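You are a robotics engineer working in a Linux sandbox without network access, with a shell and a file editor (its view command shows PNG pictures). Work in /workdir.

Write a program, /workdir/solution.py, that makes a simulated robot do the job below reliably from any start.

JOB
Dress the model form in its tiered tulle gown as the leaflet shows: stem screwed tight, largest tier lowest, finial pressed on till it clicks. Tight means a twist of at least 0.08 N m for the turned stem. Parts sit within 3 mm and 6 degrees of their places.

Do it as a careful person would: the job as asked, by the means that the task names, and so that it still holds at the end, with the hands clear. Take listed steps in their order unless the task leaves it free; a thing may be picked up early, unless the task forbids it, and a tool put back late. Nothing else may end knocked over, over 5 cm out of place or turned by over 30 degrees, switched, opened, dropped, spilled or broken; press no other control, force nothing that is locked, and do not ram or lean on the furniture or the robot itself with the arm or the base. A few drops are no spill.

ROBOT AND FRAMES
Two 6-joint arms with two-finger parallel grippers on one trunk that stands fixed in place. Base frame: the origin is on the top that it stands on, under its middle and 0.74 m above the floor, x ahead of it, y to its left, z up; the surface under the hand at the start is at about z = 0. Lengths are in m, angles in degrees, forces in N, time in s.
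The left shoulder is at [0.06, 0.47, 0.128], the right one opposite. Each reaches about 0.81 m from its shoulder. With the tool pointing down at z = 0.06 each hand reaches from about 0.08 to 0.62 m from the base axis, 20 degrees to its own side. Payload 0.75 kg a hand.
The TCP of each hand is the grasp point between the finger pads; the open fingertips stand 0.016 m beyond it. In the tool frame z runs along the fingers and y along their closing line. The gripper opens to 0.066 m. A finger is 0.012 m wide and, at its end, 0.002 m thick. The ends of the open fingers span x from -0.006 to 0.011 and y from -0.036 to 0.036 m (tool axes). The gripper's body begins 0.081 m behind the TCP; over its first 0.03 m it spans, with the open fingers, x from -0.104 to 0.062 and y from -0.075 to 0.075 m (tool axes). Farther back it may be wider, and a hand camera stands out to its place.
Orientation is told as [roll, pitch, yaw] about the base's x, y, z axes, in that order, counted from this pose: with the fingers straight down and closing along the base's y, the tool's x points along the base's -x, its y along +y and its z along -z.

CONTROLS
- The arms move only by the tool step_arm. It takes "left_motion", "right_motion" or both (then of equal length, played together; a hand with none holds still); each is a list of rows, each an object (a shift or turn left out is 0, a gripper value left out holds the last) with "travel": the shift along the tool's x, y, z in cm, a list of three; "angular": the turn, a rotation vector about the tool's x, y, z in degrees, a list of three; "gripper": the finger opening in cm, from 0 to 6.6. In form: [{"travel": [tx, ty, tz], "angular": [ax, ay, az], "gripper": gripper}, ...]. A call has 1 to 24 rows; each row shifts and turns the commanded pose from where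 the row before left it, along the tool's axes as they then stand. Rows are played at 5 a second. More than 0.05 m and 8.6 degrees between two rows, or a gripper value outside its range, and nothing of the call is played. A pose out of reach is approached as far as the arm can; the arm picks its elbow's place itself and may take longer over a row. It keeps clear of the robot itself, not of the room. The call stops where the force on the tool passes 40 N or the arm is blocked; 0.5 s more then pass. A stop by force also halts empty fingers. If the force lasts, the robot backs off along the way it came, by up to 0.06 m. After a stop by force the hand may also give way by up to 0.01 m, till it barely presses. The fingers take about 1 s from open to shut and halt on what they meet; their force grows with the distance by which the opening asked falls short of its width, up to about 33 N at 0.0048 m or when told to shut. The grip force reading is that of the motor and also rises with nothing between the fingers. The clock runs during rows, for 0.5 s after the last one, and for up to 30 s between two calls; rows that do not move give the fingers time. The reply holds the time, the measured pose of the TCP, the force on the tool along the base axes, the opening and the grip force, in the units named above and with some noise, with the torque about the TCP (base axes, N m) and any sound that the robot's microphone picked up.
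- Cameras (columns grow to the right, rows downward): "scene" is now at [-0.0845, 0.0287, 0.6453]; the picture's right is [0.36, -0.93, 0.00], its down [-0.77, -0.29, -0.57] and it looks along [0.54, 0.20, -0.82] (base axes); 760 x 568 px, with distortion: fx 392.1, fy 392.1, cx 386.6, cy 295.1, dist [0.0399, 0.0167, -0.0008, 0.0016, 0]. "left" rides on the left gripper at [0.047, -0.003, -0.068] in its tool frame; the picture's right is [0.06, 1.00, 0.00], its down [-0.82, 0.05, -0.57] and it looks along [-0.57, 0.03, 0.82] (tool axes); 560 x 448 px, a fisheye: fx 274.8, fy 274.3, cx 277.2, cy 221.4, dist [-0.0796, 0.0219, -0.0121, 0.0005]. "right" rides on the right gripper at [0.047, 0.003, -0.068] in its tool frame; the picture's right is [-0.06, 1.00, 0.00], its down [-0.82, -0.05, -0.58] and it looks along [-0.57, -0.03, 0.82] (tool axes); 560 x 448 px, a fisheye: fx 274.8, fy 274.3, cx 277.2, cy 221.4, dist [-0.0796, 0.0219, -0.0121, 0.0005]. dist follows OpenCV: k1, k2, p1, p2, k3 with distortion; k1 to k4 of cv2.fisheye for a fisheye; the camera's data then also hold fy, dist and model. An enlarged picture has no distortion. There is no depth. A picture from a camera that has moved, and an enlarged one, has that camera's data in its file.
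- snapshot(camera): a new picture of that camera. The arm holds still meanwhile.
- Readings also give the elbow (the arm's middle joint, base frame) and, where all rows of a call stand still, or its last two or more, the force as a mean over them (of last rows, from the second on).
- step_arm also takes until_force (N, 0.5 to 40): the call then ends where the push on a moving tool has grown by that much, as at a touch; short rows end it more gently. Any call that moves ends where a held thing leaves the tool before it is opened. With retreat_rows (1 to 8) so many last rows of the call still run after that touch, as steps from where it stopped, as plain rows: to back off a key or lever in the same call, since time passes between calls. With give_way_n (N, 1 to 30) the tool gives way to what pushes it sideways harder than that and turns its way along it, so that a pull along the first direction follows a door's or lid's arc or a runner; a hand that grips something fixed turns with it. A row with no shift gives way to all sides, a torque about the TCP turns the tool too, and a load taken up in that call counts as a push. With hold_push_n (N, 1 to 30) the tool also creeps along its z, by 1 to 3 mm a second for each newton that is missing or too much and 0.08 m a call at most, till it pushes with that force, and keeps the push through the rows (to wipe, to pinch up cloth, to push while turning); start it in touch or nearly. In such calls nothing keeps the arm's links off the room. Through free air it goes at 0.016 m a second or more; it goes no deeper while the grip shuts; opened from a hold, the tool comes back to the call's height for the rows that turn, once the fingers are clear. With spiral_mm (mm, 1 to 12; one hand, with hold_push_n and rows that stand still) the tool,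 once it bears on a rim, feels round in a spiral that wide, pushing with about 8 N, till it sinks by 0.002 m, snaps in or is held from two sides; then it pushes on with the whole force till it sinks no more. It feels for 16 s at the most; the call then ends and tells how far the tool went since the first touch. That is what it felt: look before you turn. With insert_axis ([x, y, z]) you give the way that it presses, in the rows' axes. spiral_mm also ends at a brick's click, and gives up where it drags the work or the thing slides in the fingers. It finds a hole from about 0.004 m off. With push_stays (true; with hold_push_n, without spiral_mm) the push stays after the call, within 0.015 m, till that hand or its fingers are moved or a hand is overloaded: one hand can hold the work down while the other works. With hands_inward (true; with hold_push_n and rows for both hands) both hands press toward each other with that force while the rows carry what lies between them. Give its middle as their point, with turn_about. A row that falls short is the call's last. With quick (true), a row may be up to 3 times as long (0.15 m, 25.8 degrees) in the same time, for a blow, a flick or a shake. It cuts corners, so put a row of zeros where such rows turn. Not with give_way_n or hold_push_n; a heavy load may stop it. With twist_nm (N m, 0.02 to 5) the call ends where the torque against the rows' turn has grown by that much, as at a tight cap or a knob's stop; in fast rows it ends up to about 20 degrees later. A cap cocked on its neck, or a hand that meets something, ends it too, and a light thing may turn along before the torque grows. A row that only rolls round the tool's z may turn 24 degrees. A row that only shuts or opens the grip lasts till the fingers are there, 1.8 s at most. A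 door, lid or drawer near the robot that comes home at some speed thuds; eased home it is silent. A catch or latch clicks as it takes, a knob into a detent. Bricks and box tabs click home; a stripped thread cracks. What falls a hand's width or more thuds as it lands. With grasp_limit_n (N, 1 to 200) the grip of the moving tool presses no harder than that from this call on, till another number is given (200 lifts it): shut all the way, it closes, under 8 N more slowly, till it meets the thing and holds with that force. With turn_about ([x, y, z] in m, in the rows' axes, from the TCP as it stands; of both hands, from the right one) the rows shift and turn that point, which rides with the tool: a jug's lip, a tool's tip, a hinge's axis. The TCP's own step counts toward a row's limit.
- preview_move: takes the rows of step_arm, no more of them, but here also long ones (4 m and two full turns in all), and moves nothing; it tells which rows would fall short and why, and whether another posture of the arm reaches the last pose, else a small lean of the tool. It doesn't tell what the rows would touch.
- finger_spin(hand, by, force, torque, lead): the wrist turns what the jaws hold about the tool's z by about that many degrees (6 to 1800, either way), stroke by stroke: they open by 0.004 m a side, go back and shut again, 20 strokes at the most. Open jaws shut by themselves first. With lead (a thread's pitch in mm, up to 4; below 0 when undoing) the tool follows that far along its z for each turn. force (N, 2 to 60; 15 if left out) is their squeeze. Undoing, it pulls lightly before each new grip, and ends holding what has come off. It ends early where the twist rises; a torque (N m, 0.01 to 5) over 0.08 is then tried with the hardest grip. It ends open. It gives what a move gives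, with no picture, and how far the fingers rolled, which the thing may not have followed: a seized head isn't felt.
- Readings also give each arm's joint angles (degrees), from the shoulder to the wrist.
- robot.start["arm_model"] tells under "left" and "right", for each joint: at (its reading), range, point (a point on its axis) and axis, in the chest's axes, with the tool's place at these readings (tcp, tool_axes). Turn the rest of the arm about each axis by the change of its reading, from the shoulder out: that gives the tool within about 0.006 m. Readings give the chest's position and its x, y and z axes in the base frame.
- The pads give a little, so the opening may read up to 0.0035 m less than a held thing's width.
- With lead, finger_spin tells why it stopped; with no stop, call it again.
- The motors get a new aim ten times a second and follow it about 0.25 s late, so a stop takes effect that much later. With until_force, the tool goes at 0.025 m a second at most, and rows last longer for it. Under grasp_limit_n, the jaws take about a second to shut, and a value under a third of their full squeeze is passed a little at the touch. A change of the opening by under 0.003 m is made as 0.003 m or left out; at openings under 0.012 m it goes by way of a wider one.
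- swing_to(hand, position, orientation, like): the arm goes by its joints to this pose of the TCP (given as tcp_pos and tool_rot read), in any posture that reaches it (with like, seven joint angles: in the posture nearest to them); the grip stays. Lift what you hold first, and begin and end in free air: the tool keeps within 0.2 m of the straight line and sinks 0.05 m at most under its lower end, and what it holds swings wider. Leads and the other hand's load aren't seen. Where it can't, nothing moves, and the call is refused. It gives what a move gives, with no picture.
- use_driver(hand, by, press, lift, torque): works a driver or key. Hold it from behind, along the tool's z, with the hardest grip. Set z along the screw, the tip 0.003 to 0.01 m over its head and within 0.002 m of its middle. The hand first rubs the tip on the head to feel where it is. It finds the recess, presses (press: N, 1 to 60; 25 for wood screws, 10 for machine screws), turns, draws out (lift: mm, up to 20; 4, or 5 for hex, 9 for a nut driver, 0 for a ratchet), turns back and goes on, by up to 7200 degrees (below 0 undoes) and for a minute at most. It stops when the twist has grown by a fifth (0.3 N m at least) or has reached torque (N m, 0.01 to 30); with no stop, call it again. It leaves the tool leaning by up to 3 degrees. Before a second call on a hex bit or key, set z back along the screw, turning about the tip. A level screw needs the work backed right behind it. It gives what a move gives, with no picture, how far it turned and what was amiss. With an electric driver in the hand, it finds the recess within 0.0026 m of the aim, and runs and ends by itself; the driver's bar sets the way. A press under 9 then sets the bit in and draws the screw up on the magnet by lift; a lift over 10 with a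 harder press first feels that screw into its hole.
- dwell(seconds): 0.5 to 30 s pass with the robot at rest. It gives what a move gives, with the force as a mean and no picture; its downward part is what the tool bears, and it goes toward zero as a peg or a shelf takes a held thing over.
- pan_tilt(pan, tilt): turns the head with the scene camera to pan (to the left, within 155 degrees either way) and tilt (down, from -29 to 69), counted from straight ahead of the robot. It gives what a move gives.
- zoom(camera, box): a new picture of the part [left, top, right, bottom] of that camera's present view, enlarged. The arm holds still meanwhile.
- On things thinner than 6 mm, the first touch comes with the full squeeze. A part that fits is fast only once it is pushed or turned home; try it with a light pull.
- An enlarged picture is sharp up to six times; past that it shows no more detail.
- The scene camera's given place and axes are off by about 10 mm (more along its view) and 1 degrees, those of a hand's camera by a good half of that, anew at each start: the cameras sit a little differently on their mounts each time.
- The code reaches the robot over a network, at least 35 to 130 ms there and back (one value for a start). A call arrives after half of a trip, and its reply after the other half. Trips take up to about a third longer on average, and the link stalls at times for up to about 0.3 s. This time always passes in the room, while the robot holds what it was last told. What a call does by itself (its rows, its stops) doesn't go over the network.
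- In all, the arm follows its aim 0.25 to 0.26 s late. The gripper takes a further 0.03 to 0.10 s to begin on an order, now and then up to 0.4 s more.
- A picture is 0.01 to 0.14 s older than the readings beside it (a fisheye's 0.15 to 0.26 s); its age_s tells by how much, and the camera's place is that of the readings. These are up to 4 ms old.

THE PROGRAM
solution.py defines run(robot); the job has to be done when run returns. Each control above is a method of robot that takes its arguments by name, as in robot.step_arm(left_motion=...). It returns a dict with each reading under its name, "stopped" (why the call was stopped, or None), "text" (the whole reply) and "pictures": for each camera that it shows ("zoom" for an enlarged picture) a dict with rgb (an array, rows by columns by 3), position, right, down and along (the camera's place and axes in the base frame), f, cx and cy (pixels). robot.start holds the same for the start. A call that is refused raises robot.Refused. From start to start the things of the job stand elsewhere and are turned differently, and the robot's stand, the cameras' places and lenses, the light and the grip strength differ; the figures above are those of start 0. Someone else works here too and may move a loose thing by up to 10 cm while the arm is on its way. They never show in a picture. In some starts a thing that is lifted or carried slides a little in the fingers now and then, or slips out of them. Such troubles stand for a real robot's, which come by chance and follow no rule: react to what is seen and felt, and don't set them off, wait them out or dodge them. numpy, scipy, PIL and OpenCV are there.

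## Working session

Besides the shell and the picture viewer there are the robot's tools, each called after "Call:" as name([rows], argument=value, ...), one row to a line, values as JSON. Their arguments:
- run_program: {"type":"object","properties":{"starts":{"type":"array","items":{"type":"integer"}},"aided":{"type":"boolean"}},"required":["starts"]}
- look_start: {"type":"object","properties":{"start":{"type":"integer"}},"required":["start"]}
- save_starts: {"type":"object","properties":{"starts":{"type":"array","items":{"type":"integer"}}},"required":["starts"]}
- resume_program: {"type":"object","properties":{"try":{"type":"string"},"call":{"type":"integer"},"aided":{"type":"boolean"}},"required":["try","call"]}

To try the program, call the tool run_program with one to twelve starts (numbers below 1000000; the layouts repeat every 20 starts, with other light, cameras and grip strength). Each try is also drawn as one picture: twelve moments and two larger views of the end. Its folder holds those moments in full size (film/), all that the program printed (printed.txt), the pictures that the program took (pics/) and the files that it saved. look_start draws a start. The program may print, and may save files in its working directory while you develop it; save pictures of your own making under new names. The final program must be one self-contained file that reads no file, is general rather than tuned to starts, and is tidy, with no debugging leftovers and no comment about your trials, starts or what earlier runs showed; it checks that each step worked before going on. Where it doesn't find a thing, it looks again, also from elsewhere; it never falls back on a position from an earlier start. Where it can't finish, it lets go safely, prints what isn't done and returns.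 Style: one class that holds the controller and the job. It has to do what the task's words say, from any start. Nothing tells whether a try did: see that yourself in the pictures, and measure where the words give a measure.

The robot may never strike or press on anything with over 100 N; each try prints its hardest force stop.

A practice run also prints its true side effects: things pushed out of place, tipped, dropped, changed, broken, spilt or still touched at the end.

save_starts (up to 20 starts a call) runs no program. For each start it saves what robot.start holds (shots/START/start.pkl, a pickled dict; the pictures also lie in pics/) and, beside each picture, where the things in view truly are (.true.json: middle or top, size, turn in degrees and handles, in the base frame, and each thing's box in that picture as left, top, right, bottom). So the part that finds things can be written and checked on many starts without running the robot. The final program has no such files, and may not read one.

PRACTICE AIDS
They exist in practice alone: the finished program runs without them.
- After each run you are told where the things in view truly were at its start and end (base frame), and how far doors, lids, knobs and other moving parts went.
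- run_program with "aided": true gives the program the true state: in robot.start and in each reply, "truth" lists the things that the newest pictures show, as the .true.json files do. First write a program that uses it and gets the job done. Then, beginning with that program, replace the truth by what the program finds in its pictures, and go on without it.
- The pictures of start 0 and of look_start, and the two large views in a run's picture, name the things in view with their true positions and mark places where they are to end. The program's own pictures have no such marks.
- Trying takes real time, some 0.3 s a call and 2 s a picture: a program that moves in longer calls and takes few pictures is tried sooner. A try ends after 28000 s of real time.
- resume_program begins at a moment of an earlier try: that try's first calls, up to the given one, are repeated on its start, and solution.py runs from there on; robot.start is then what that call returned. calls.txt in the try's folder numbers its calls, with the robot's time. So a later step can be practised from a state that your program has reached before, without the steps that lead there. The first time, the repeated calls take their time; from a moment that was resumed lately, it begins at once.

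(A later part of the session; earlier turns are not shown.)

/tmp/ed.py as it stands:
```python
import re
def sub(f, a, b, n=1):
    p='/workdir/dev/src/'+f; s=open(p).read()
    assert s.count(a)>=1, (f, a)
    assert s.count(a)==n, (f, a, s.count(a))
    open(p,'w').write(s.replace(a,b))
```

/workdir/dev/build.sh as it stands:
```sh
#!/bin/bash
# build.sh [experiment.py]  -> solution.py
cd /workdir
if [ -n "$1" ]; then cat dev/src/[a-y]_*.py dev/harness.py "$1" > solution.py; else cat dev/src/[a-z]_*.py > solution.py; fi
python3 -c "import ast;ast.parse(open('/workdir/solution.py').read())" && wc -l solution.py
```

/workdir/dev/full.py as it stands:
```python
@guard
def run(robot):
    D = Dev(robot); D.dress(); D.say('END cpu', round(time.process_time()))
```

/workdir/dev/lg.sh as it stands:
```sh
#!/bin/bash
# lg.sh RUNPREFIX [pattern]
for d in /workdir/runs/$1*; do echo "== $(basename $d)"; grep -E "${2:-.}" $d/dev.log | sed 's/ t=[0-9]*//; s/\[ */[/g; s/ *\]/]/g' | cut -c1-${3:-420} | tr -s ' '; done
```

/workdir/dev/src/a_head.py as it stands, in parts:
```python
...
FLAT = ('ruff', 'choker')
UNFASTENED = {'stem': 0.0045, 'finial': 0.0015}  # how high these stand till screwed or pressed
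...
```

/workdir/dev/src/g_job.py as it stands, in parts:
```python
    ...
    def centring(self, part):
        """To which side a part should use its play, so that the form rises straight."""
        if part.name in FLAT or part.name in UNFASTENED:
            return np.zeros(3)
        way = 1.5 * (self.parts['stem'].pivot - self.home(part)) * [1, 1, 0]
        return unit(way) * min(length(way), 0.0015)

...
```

```bash
cd /workdir && awk '/CHECKPOINT bodice/{f=1} f' runs/040_start82/dev.log | cut -c1-420 | tr -s ' ' | head -90
```

```text
[632 t=563] CHECKPOINT bodice
[634 t=566] fit scene sash r8 pw 0.64 at [190.5 176.1 186.7] mv [-0.1 -0.2 0.9] tilt 1.2 dt 1.2
[650 t=566] MOVE bodice left from [248. 498. 66.] FORM [191. 176. 254.] lean 10.0 10.0 
[652 t=570] fit left bodice r15 pw 0.45 at [248.1 498.2 65.1] mv [ 0.6 0.5 -0.9] tilt 0.4 dt 0.4
[657 t=575] fit left bodice r8 pw 0.51 at [245.4 496.8 86.7] mv [ 0.1 -1.2 -0.9] tilt 1.4 dt 0.4
[657 t=575] picked load [ 0.2 -0.7 15. ] F [ 0.97 0.61 -3.02] w 13.3 ff 19.9
[659 t=580] fit left bodice r8 pw 0.54 at [189.6 180.2 296.7] mv [ 0.4 -0.2 0.6] tilt 1.4 dt 0.4
[660 t=580] fit left sash r6 pw 0.34 at [190.4 176.3 184.6] mv [-0.3 -0.1 -1.3] tilt 0.2 dt 0.2
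[670 t=592] LOWER bodice left -0.5 0.6,-0.4,29.2:1.5 0.8,0.2,18.4:2.1 0.6,0.5,15.8:1.8 -0.5,-1.2,13.0:1.9 0.8,0.3,11.9:1.0 0.2,0.9,9.7:1.6 -0.3,0.4,7.8:1.8 -0.2,-0.5,2.7:1.9 0.0,-0.2,-0.2:5.6 -0.1,-0.7,-0.5:11.2
[673 t=595] fit left bodice r10 pw 0.54 at [190.8 174.9 252.8] mv [ 0.1 -1.4 -1.2] tilt 1.5 dt 1.5
[673 t=595] DONE bodice [190.4 175.6 254.1] None
[674 t=596] CHECKPOINT ruff
[676 t=600] fit scene bodice r8 pw 0.55 at [189.4 174.1 255.8] mv [-1. -1.5 1.7] tilt 1.3 dt 1.3
[682 t=600] MOVE ruff left from [ 58. 336. 7.] FORM [190. 175. 248.] lean -10.0 -10.0 
[684 t=605] fit left ruff r15 pw 0.48 at [ 57.8 336.1 7.2] mv [0. 0.5 0.1] tilt 3.0 dt 3.0
[690 t=612] fit left ruff r8 pw 0.52 at [ 57.7 338.7 30.8] mv [0.4 0.4 0.7] tilt 1.3 dt 1.8
[690 t=612] picked load [-0.1 0.2 13.8] F [ 0.6 -0.42 -2.68] w 24.1 ff 19.2
[692 t=616] fit left ruff r8 pw 0.56 at [180.1 175.9 301.6] mv [-0. -0.7 -0.3] tilt 17.6 dt 17.2
[693 t=616] fit left bodice r6 pw 0.21 at [189. 167.3 251.3] mv [-1.5 -7.8 -2.7] tilt 2.6 dt 2.6
[693 t=616] LOWER ruff left exc 
[693 t=616] PRINT Setback: the left arm does not reach
[699 t=618] MOVE ruff left from [ 58. 336. 7.] to [365. 390. 7.] lean -10.0 -10.0 
[701 t=623] fit left ruff r8 pw 0.53 at [370.7 388.6 40. ] mv [-1.1 -0.1 -0.1] tilt 2.2 dt 1.5
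[706 t=628] fit left ruff r15 pw 0.46 at [366. 390.1 8.9] mv [-0.1 -0.2 1.2] tilt 1.5 dt 1.5
[708 t=632] CHECKPOINT ruff
[709 t=632] fit scene bodice r8 pw 0.55 at [189.2 173.9 256. ] mv [-1.4 -1.1 2.1] tilt 1.2 dt 1.2
[710 t=632] MOVE ruff left from [366. 390. 7.] FORM [190. 175. 248.] lean -0.0 -0.0 
[712 t=635] fit left ruff r15 pw 0.44 at [364.7 390.1 9.8] mv [-1.5 -0. 2.8] tilt 0.6 dt 0.6
[716 t=642] PRINT Setback: the neck ruff is not in the fingers
[720 t=648] CHECKPOINT ruff
[722 t=651] fit left ruff r20 pw 0.40 at [191. 175. 246.6] mv [ 0.4 0.2 -1.1] tilt 1.1 dt 1.1
[724 t=653] fit left ruff r20 pw 0.30 at [190.5 177.6 248.8] mv [-0.1 2.9 1.1] tilt 6.3 dt 6.3
[725 t=653] fit scene bodice r8 pw 0.55 at [189.1 173.8 256. ] mv [-1.5 -1. 2.1] tilt 1.2 dt 1.2
[733 t=657] guesses ruff 0 [(219, [419.0, 411.0, 7.0])]
[734 t=657] fit scene ruff r4 pw 0.58 at [417.7 409.7 8.7] mv [-1.6 -1.3 1.7] tilt 1.4 dt 1.4
[734 t=657] MOVE ruff left from [419. 411. 7.] FORM [190. 175. 248.] lean -0.0 -0.0 
[736 t=662] fit left ruff r15 pw 0.36 at [418.8 410.5 8.7] mv [-0.1 -0.1 1.7] tilt 1.0 dt 1.0
[742 t=669] settle 0.8 z 7.6 -1.1,-0.1,-0.6:1 -1.2,-0.2,-1.8:0 -0.8,-0.9,-1.5:-1 -0.7,0.4,-0.8:-2 0.1,0.1,0.3:-2
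[745 t=672] fit left ruff r8 pw 0.50 at [418.9 410.9 32.3] mv [0.8 0.4 0.7] tilt 0.8 dt 0.8
[745 t=672] picked load [ 0.8 -0.4 15.6] F [-0.51 0.43 -2.69] w 23.7 ff 18.4
[747 t=677] fit left ruff r8 pw 0.63 at [189.7 172. 293.4] mv [ 0.7 -0.7 -0.1] tilt 0.7 dt 0.2
[748 t=677] fit left bodice r6 pw 0.13 at [184.4 177.2 253.9] mv [-6.1 2.6 0. ] tilt 4.3 dt 4.3
[759 t=690] LOWER ruff left -0.8 -0.8,0.0,31.7:2.6 0.0,-0.2,25.3:2.8 0.4,1.0,22.2:2.0 0.6,0.5,21.1:2.0 -0.5,0.6,19.2:1.9 0.2,-0.8,16.4:2.0 -0.6,0.0,14.8:1.9 -0.1,-0.6,7.4:2.2 0.1,0.3,1.6:2.1 0.6,0.4,-0.5:2.9 0.7,0.1,-0.8:8.0
[762 t=693] fit left ruff r10 pw 0.54 at [190.7 174.9 247. ] mv [ 0.2 0.2 -0.7] tilt 0.2 dt 0.2
[762 t=693] DONE ruff [190.6 174.9 247.4] None
[763 t=694] CHECKPOINT choker
[765 t=698] fit scene ruff r8 pw 0.53 at [187.9 172.5 251.5] mv [-2.7 -2.5 4. ] tilt 2.2 dt 2.2
[766 t=698] MOVE choker left from [276. 330. 4.] FORM [191. 175. 255.] lean -0.0 -0.0 
[768 t=701] fit left choker r15 pw 0.60 at [275.2 329.9 4.3] mv [-0.4 0. 0.2] tilt 0.3 dt 0.3
[773 t=706] fit left choker r8 pw 0.58 at [273.1 330.4 26.7] mv [-0.5 -0.5 0.1] tilt 0.8 dt 0.5
[773 t=706] picked load [-0.3 -0.6 14.1] F [ 0.27 0.08 -2.55] w 23.3 ff 19.1
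[775 t=710] fit left choker r8 pw 0.61 at [188.1 174.8 293.2] mv [ 0.6 -0.4 -0.2] tilt 0.7 dt 0.4
[776 t=710] fit left ruff r6 pw 0.30 at [190.7 174.8 248.2] mv [0. 0.1 0.8] tilt 0.7 dt 0.7
[785 t=721] LOWER choker left -0.5 -2.1,-1.2,23.4:2.3 0.7,0.3,17.4:2.1 0.5,0.2,11.2:2.4 0.4,-0.4,9.2:2.1 -0.6,-0.7,6.4:2.2 -0.5,0.9,4.1:2.6 0.7,-0.5,-0.2:3.6 0.7,-0.4,-0.3:6.2 0.6,-0.2,-0.5:13.8
[788 t=724] fit left choker r10 pw 0.42 at [192.8 173.4 248.9] mv [ 2.1 -1.3 -6.4] tilt 2.2 dt 2.2
[790 t=726] fit left choker r20 pw 0.54 at [192.6 172.5 250.6] mv [ 1.9 -2.2 -4.7] tilt 2.9 dt 2.9
[792 t=728] fit left choker r20 pw 0.51 at [190.3 174.9 257.3] mv [-0.4 0.3 2. ] tilt 1.1 dt 1.1
[792 t=728] DONE choker [190.7 174.6 255.7] None
[793 t=729] CHECKPOINT finial
[795 t=732] fit scene choker r8 pw 0.50 at [186.7 171.8 261.2] mv [-4. -2.8 5.5] tilt 1.6 dt 1.6
[816 t=732] MOVE finial left from [257. 426. 10.] FORM [191. 174. 273.] lean -38.0 52.0 
[818 t=738] fit left finial r15 pw 0.54 at [256.9 426.1 8.2] mv [-0.3 -0.1 -1.7] tilt 89.7 dt 0.7
[823 t=744] fit left finial r8 pw 0.56 at [255.3 426.4 32.9] mv [0.1 0.3 1. ] tilt 90.0 dt 0.1
[823 t=744] picked load [ 1. -0. 14.1] F [ 0.11 0.51 -2.64] w 19.2 ff 19.0
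[826 t=750] fit left finial r8 pw 0.66 at [187.8 173.6 303.8] mv [ 0.3 -0. -1.3] tilt 1.0 dt 0.1
[827 t=750] fit left choker r6 pw 0.39 at [191.4 175.1 255. ] mv [ 0.7 0.9 -0.6] tilt 1.6 dt 1.6
[839 t=765] LOWER finial left 0.8 0.3,0.4,20.7:2.1 1.0,-0.1,14.3:2.1 -1.3,-0.5,11.9:1.8 -0.3,-0.2,11.7:0.7 1.3,1.0,9.3:2.1 -0.0,0.3,9.0:1.1 -0.1,-0.4,7.8:1.7 0.0,0.3,4.7:2.2 0.9,-0.3,1.6:2.0 -0.5,-0.6,1.0:4.5 0.8,-0.1,0.8:5.8 -0.7,-0.7,0.8:6.9
[842 t=767] fit left finial r10 pw 0.63 at [190.6 174.8 274.3] mv [-0.5 0.4 1.3] tilt 0.6 dt 0.6
[843 t=769] CHECKPOINT press
[845 t=771] fit left finial r15 pw 0.67 at [190.4 174.6 275.3] mv [-0.2 -0.2 1.1] tilt 0.5 dt 0.2
 [854] step_arm NOTE heard: snap
[857 t=786] PRESS 293.8:5:w12.9 293.4:8:w12.9 293.4:11:w12.9 293.0:15:w12.9 292.9:15:w12.9 291.6:13:w12.9 291.7:4:w12.9
[858 t=786] fit left finial r10 pw 0.68 at [190.4 175.2 273.7] mv [-0.6 0.7 0.7] tilt 0.5 dt 0.5
[858 t=786] DONE finial [190.6 175.1 273.2] None
[861 t=792] PRINT The form is dressed.
[861 t=792] END cpu 44
```

```bash
cd /workdir && ctx(){ grep -n 'PRINT Setback' runs/$1/dev.log | cut -d: -f1 | while read n; do echo "--- $1 line $n"; sed -n "$((n-${2:-6})),$((n+${3:-12}))p" runs/$1/dev.log | sed 's/ t=[0-9]*//; s/\[ */[/g' | cut -c1-210 | tr -s ' '; done; }; ctx 040_start83 4 10; ctx 040_start80 5 10; ctx 040_start92 5 12; ctx 040_start98 5 10
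```

```text
--- 040_start83 line 163
[539] CHECKPOINT sash
[541] fit scene small r8 pw 0.61 at [286.1 78. 170.3] mv [-0.3 -0.2 0.5] tilt 0.0 dt 0.0
[549] MOVE sash left from [199. 309. 14.] FORM [286. 78. 186.] lean -0.0 -0.0 
[551] fit left sash r15 pw 0.54 at [199.4 308.9 13.8] mv [0.1 0. -0.2] tilt 0.7 dt 0.7
[555] PRINT Setback: the satin sash is not in the fingers
[559] CHECKPOINT sash
[561] fit left sash r20 pw 0.42 at [289. 74. 163.4] mv [2.6 -4.2 -22.6] tilt 1.2 dt 1.2
[563] fit left sash r20 pw 0.45 at [289.3 75.2 166.3] mv [2.9 -2.9 -19.7] tilt 1.3 dt 1.3
[564] fit scene small r8 pw 0.48 at [285.8 78.1 170.7] mv [-0.6 -0.1 0.8] tilt 0.1 dt 0.1
[572] guesses sash 0 [(125, [202.0, 369.0, 14.0])]
[573] fit scene sash r4 pw 0.58 at [202.1 369.1 12.7] mv [0.4 0.4 -1.3] tilt 0.8 dt 0.8
[595] MOVE sash left from [202. 368. 14.] FORM [286. 78. 186.] lean -0.0 -0.0 
[597] fit left sash r15 pw 0.56 at [201.3 368.3 13.8] mv [-0.2 -0.1 -0.2] tilt 0.8 dt 0.8
[604] settle 0.8 z 8.0 0.8,0.8,-0.0:2 -1.2,0.0,-1.3:0 -0.6,-0.7,-0.3:-2 1.4,-1.0,1.1:-1 0.6,-0.8,0.6:2 -0.4,1.0,-0.6:2
[607] fit left sash r8 pw 0.56 at [201.1 367.7 37.6] mv [0.1 0.1 -0.3] tilt 0.1 dt 0.5
--- 040_start80 line 112
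[454] CHECKPOINT largest
[456] fit scene cage r8 pw 0.52 at [297.4 103.1 78.5] mv [-0. 0.5 -1.3] tilt 0.4 dt 0.4
[463] MOVE largest left from [404. 470. 98.] FORM [297. 103. 104.] lean 10.0 10.0 
[465] fit left largest r15 pw 0.55 at [404.2 470.3 97.8] mv [0.2 -0.1 -0.2] tilt 0.3 dt 0.3
 [469] step_arm NOTE stopped in row 4 (left hand): the held thing left the tool; the commanded pose is now the measured one
[469] PRINT Setback: the left arm stopped: stopped in row 4 (left hand): the held thing left the tool; the commanded pose is now the measured one
[474] CHECKPOINT largest
[476] fit left largest r20 pw 0.42 at [296.6 103.1 82.9] mv [-0.4 0.1 -21.1] tilt 1.8 dt 1.8
[478] fit left largest r20 pw 0.45 at [296.4 103. 83.8] mv [-0.6 0. -20.2] tilt 1.7 dt 1.7
[479] fit scene cage r8 pw 0.51 at [297.3 103.1 79. ] mv [0.3 0.1 -0.7] tilt 0.2 dt 0.2
[487] guesses largest 0 [(165, [403.0, 471.0, 98.0])]
[488] fit scene largest r4 pw 0.61 at [402.2 470.5 98.5] mv [-0.5 -0.6 0.5] tilt 0.2 dt 0.2
[494] MOVE largest left from [403. 471. 98.] FORM [297. 103. 104.] lean 10.0 10.0 
[496] fit left largest r15 pw 0.60 at [402.5 470.7 97.8] mv [-0. -0.3 -0.2] tilt 0.3 dt 0.3
[502] fit left largest r8 pw 0.58 at [403.2 468.8 124.1] mv [-0.8 -0.4 0. ] tilt 0.1 dt 0.1
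[502] picked load [0.7 -0.5 14. ] F [0.02 0.68 -2.64] w 30.6 ff 23.0
--- 040_start80 line 203
[791] fit left choker r15 pw 0.64 at [133.1 61.4 3.9] mv [-0.1 -0.1 -0.1] tilt 0.3 dt 0.3
[800] settle 0.8 z 2.7 -1.1,0.1,-1.3:1 -0.6,0.2,-1.6:-1 0.2,-1.2,3.5:-1 0.5,0.6,-1.5:2 1.0,0.7,-1.5:-1 0.6,-0.1,2.5:-1 -0.3,-0.6,2.3:1 -0.5,0.1,-1.6:3
[803] fit left choker r8 pw 0.54 at [132.5 58.7 31.4] mv [-0.7 -0.2 -0.1] tilt 0.6 dt 0.2
[803] picked load [0.3 -0.7 13.7] F [-0.2 0.32 -2.15] w 23.3 ff 22.9
 [804] step_arm NOTE stopped in row 8 (left hand): the held thing left the tool; the commanded pose is now the measured one
[804] PRINT Setback: the left arm stopped: stopped in row 8 (left hand): the held thing left the tool; the commanded pose is now the measured one
[809] CHECKPOINT choker
[811] fit left choker r20 pw 0.45 at [296.8 101.9 256.4] mv [-0.5 0.4 1.1] tilt 1.9 dt 1.9
[813] fit left choker r20 pw 0.42 at [297.7 100.3 253.6] mv [0.4 -1.1 -1.7] tilt 1.2 dt 1.2
[814] fit scene ruff r8 pw 0.55 at [290.8 99.7 253.9] mv [-6.5 -1.7 6.3] tilt 2.3 dt 2.3
[822] guesses choker 0 [(13, [134.0, 59.0, 4.0])]
[823] fit scene choker r4 pw 0.73 at [133.9 58.9 -2.6] mv [0. -0.3 -6.6] tilt 0.3 dt 0.3
[829] MOVE choker left from [132. 58. 4.] FORM [297. 101. 255.] lean -0.0 -0.0 
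[832] fit left choker r15 pw 0.66 at [131.5 58.6 4. ] mv [-0.1 0.2 -0. ] tilt 0.3 dt 0.3
[842] settle 0.8 z 3.5 0.6,-2.1,0.4:1 0.2,1.4,-2.0:-0 0.2,-0.2,1.4:-1 0.5,-0.3,1.6:-0 -0.9,0.7,-1.9:0 0.3,0.7,-1.7:-2 0.8,-0.9,3.4:-2 0.6,0.5,-2.1:3 0.9,-0.7,1.4:-1
[845] fit left choker r8 pw 0.61 at [131. 58.2 29.5] mv [-0.3 -0.5 0.1] tilt 0.6 dt 0.5
--- 040_start92 line 158
[426] MOVE sash left from [153. 370. 14.] FORM [316. 20. 186.] lean -10.0 -10.0 
[428] fit left sash r15 pw 0.51 at [153.2 369.1 12.9] mv [0.5 -0.4 -1.1] tilt 0.8 dt 0.8
[433] fit left sash r8 pw 0.51 at [152. 370.4 37.2] mv [0.7 0.3 0.1] tilt 1.4 dt 2.3
[433] picked load [-0.4 0.7 14.1] F [0.43 -0.38 -3.09] w 32.7 ff 19.3
 [434] step_arm NOTE heard: thud | stopped in row 8 (left hand): the held thing left the tool; the commanded pose is now the measured one
[434] PRINT Setback: the left arm stopped: stopped in row 8 (left hand): the held thing left the tool; the commanded pose is now the measured one
[439] CHECKPOINT sash
[441] fit left sash r20 pw 0.45 at [317.8 16.2 165.9] mv [1.8 -3.5 -20.1] tilt 1.4 dt 1.4
[444] fit right sash r20 pw 0.40 at [318.5 23.4 165.9] mv [2.5 3.7 -20.1] tilt 1.7 dt 1.7
[445] fit scene small r8 pw 0.59 at [314.9 19.8 171.3] mv [-1.1 -0. 1.3] tilt 0.3 dt 0.3
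[448] fit scene bodice r4 pw 0.79 at [251.8 573.3 15.3] mv [-1. -4.5 5.3] tilt 113.4 dt 1.3
[454] guesses sash 0 [(101, [206.0, 283.0, 14.0])]
[454] guesses sash 90 [(25, [207.0, 284.0, 17.0]), (20, [208.0, 282.0, 17.0])]
[455] fit scene sash r4 pw 0.52 at [206.7 283. 13.1] mv [0.2 0.1 -0.9] tilt 0.9 dt 0.9
[457] MOVE sash left from [206. 283. 14.] FORM [316. 20. 186.] lean 10.0 10.0 
[459] fit left sash r15 pw 0.61 at [206. 282.7 13.6] mv [-0.2 0.1 -0.4] tilt 0.7 dt 0.7
[465] fit left sash r8 pw 0.67 at [205.2 285.1 35.1] mv [1.5 0.4 -0.2] tilt 0.2 dt 0.4
[465] picked load [-0.6 0.4 14.6] F [0.57 -0.44 -2.91] w 32.7 ff 19.2
--- 040_start98 line 69
[72] fit scene foot r8 pw 0.60 at [285.4 71.8 17.4] mv [-1.5 -0.6 1.4] tilt 0.3 dt 0.3
[105] MOVE stem left from [286. 335. 14.] to [320. 330. 13.] lean 0.0 0.0 
[107] fit left stem r15 pw 0.43 at [285.7 335.2 13.5] mv [-0.2 0.5 -0. ] tilt 89.9 dt 0.5
[112] settle 0.8 z 13.5 1.3,0.4,0.3:2 0.6,0.4,-1.2:-0 0.1,-0.3,-1.2:-2 -0.3,0.1,-0.4:-2
 [114] step_arm NOTE stopped in row 3 (left hand): the held thing left the tool; the commanded pose is now the measured one
[114] PRINT Setback: the left arm stopped: stopped in row 3 (left hand): the held thing left the tool; the commanded pose is now the measured one
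[119] CHECKPOINT stem
[121] fit left stem r20 pw 0.16 at [302.8 75.7 45.6] mv [16.2 3.5 -0.4] tilt 5.0 dt 5.0
[123] fit left stem r20 pw 0.14 at [295.6 98.2 55.7] mv [9. 26.1 9.7] tilt 1.4 dt 1.4
[124] fit scene foot r8 pw 0.51 at [286.4 71.9 17.2] mv [-0.3 -0.2 1.2] tilt 1.0 dt 1.0
[127] fit scene choker r4 pw 0.58 at [322.7 231.6 2.3] mv [1.1 0.6 -1.7] tilt 0.6 dt 0.6
[133] guesses stem 90 [(54, [358.0, 356.0, 14.0]), (45, [358.0, 356.0, 14.0])]
[134] fit scene stem r4 pw 0.47 at [356.5 355.3 15.3] mv [-1.2 -1.1 1.6] tilt 90.5 dt 1.0
[165] MOVE stem left from [358. 356. 14.] to [185. 270. 13.] lean 10.0 10.0 
[167] fit left stem r15 pw 0.43 at [357.6 355.9 14.1] mv [-0.1 -0.3 0.5] tilt 90.2 dt 0.6
[174] settle 0.8 z 13.9 -0.2,-1.1,0.1:2 -1.3,0.3,-0.7:1 -0.5,0.5,-1.2:0 -0.2,1.0,-1.1:-2 -0.0,0.9,-0.8:-2 0.9,0.4,0.5:-2
--- 040_start98 line 87
[180] fit left stem r8 pw 0.47 at [184.9 269.7 45.2] mv [-1.4 0.2 0. ] tilt 89.9 dt 0.1
[185] fit left stem r15 pw 0.49 at [184.5 268.4 13.9] mv [-0.3 -1.1 0.4] tilt 90.2 dt 0.2
[192] MOVE stem left from [184. 268. 14.] to [320. 330. 26.] lean -38.0 52.0 
[194] fit left stem r15 pw 0.42 at [184.9 269. 12.9] mv [0.3 0.7 -1. ] tilt 90.3 dt 0.1
 [198] step_arm NOTE stopped in row 4 (left hand): the held thing left the tool; the commanded pose is now the measured one
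[198] PRINT Setback: the left arm stopped: stopped in row 4 (left hand): the held thing left the tool; the commanded pose is now the measured one
[203] CHECKPOINT stem
[205] fit left stem r20 pw 0.15 at [306.7 67.8 33.4] mv [19.9 -4.2 -12.6] tilt 3.8 dt 3.8
[207] fit left stem r20 pw 0.12 at [295.9 95.2 53.7] mv [9.2 23.2 7.7] tilt 2.0 dt 2.0
[208] fit scene foot r8 pw 0.50 at [286.2 71.7 16.4] mv [-0.5 -0.3 0.4] tilt 0.3 dt 0.3
[211] fit scene choker r4 pw 0.60 at [322.7 231.7 2.2] mv [1.2 0.6 -1.8] tilt 0.7 dt 0.7
[217] guesses stem 90 [(54, [206.0, 290.0, 14.0])]
[218] fit scene stem r4 pw 0.42 at [206. 289.4 12.6] mv [0.1 -0.1 -1.1] tilt 89.8 dt 1.1
[252] MOVE stem left from [206. 289. 14.] to [320. 330. 26.] lean -38.0 52.0 
[254] fit left stem r15 pw 0.40 at [205.5 289.7 13.2] mv [-0.1 0.7 -0.4] tilt 92.1 dt 2.5
[259] settle 0.8 z 9.6 0.6,-1.4,0.2:1 0.0,-0.4,-1.3:1 -1.1,1.7,-0.9:-2 0.0,0.7,0.1:-2
```

```bash
cd /workdir && cat > /tmp/e3.py <<'EOF'
import sys; sys.path.insert(0,'/tmp')
from ed import sub
sub('g_job.py', "        if part.name in FLAT or part.name in UNFASTENED:\n            return np.zeros(3)", "        if part.name in UNFASTENED:\n            return np.zeros(3)")
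EOF
python3 /tmp/e3.py && dev/build.sh dev/full.py && bash dev/lg.sh 040 'LOWER' 30 | awk '/==/{printf "\n%s ",$2} !/==/{printf "%s:%s ",substr($3,1,4),$5}'; echo
```

```text
1822 solution.py

040_start80 stem:1.1 cage:-0.3 larg:-0.2 larg:0.0 medi:0.2 smal:-0.2 sash:-0.6 bodi:-0.9 ruff:-0.4 chok:-0.3 fini:1.4 
040_start81 stem:3.2 cage:-0.8 larg:0.1 larg:0.2 medi:-0.4 smal:-0.6 sash:-0.7 bodi:0.4 ruff:-2.0 chok:-0.7 fini:4.5 
040_start82 stem:2.2 cage:-1.1 larg:-0.4 larg:-0.1 medi:-0.7 smal:-0.3 sash:-0.4 bodi:-0.5 ruff:exc ruff:-0.8 chok:-0.5 fini:0.8 
040_start83 stem:3.3 cage:7.7 cage:11.4 cage:0.3 larg:-0.1 larg:-0.5 medi:0.0 smal:-0.2 sash:-0.7 bodi:-1.0 ruff:-1.2 chok:-1.4 fini:0.8 
040_start84 stem:3.0 cage:-0.3 larg:0.6 larg:0.3 medi:0.4 smal:-0.0 sash:-0.6 bodi:-0.1 ruff:-0.8 chok:-1.1 fini:1.1 
040_start85 stem:1.3 cage:-1.2 larg:-0.3 larg:-0.4 medi:-0.6 smal:-0.3 sash:-1.3 bodi:-1.5 ruff:-0.1 chok:-1.0 fini:0.8 
040_start86 stem:2.0 cage:10.1 cage:0.5 larg:-0.4 larg:0.0 medi:0.6 smal:-0.5 sash:-0.7 bodi:11.6 bodi:0.2 ruff:-1.2 chok:-1.5 fini:0.8 
040_start87 stem:3.5 cage:12.1 cage:-0.1 larg:0.4 larg:0.6 medi:0.6 smal:0.5 sash:-0.5 bodi:-0.4 ruff:1.4 chok:0.1 fini:1.3 
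040_start92 stem:3.4 cage:-0.2 larg:0.3 larg:0.2 medi:-0.1 smal:-0.0 sash:-0.4 bodi:-0.5 ruff:-0.9 chok:-0.2 fini:1.1 
040_start97 stem:0.6 cage:-0.3 larg:-0.1 larg:-0.3 medi:0.4 smal:0.0 sash:-0.8 bodi:-0.6 ruff:-1.1 chok:-0.5 fini:0.8 
040_start98 stem:2.3 cage:0.2 larg:0.3 larg:0.3 medi:-0.1 smal:0.2 sash:-0.5 bodi:-0.0 ruff:-0.9 chok:-0.5 fini:1.3 
040_start99 stem:4.2 cage:-0.3 larg:0.1 larg:-0.4 medi:0.0 smal:-0.2 sash:-0.8 bodi:-0.2 ruff:-0.8 chok:-0.8 fini:1.3 
```

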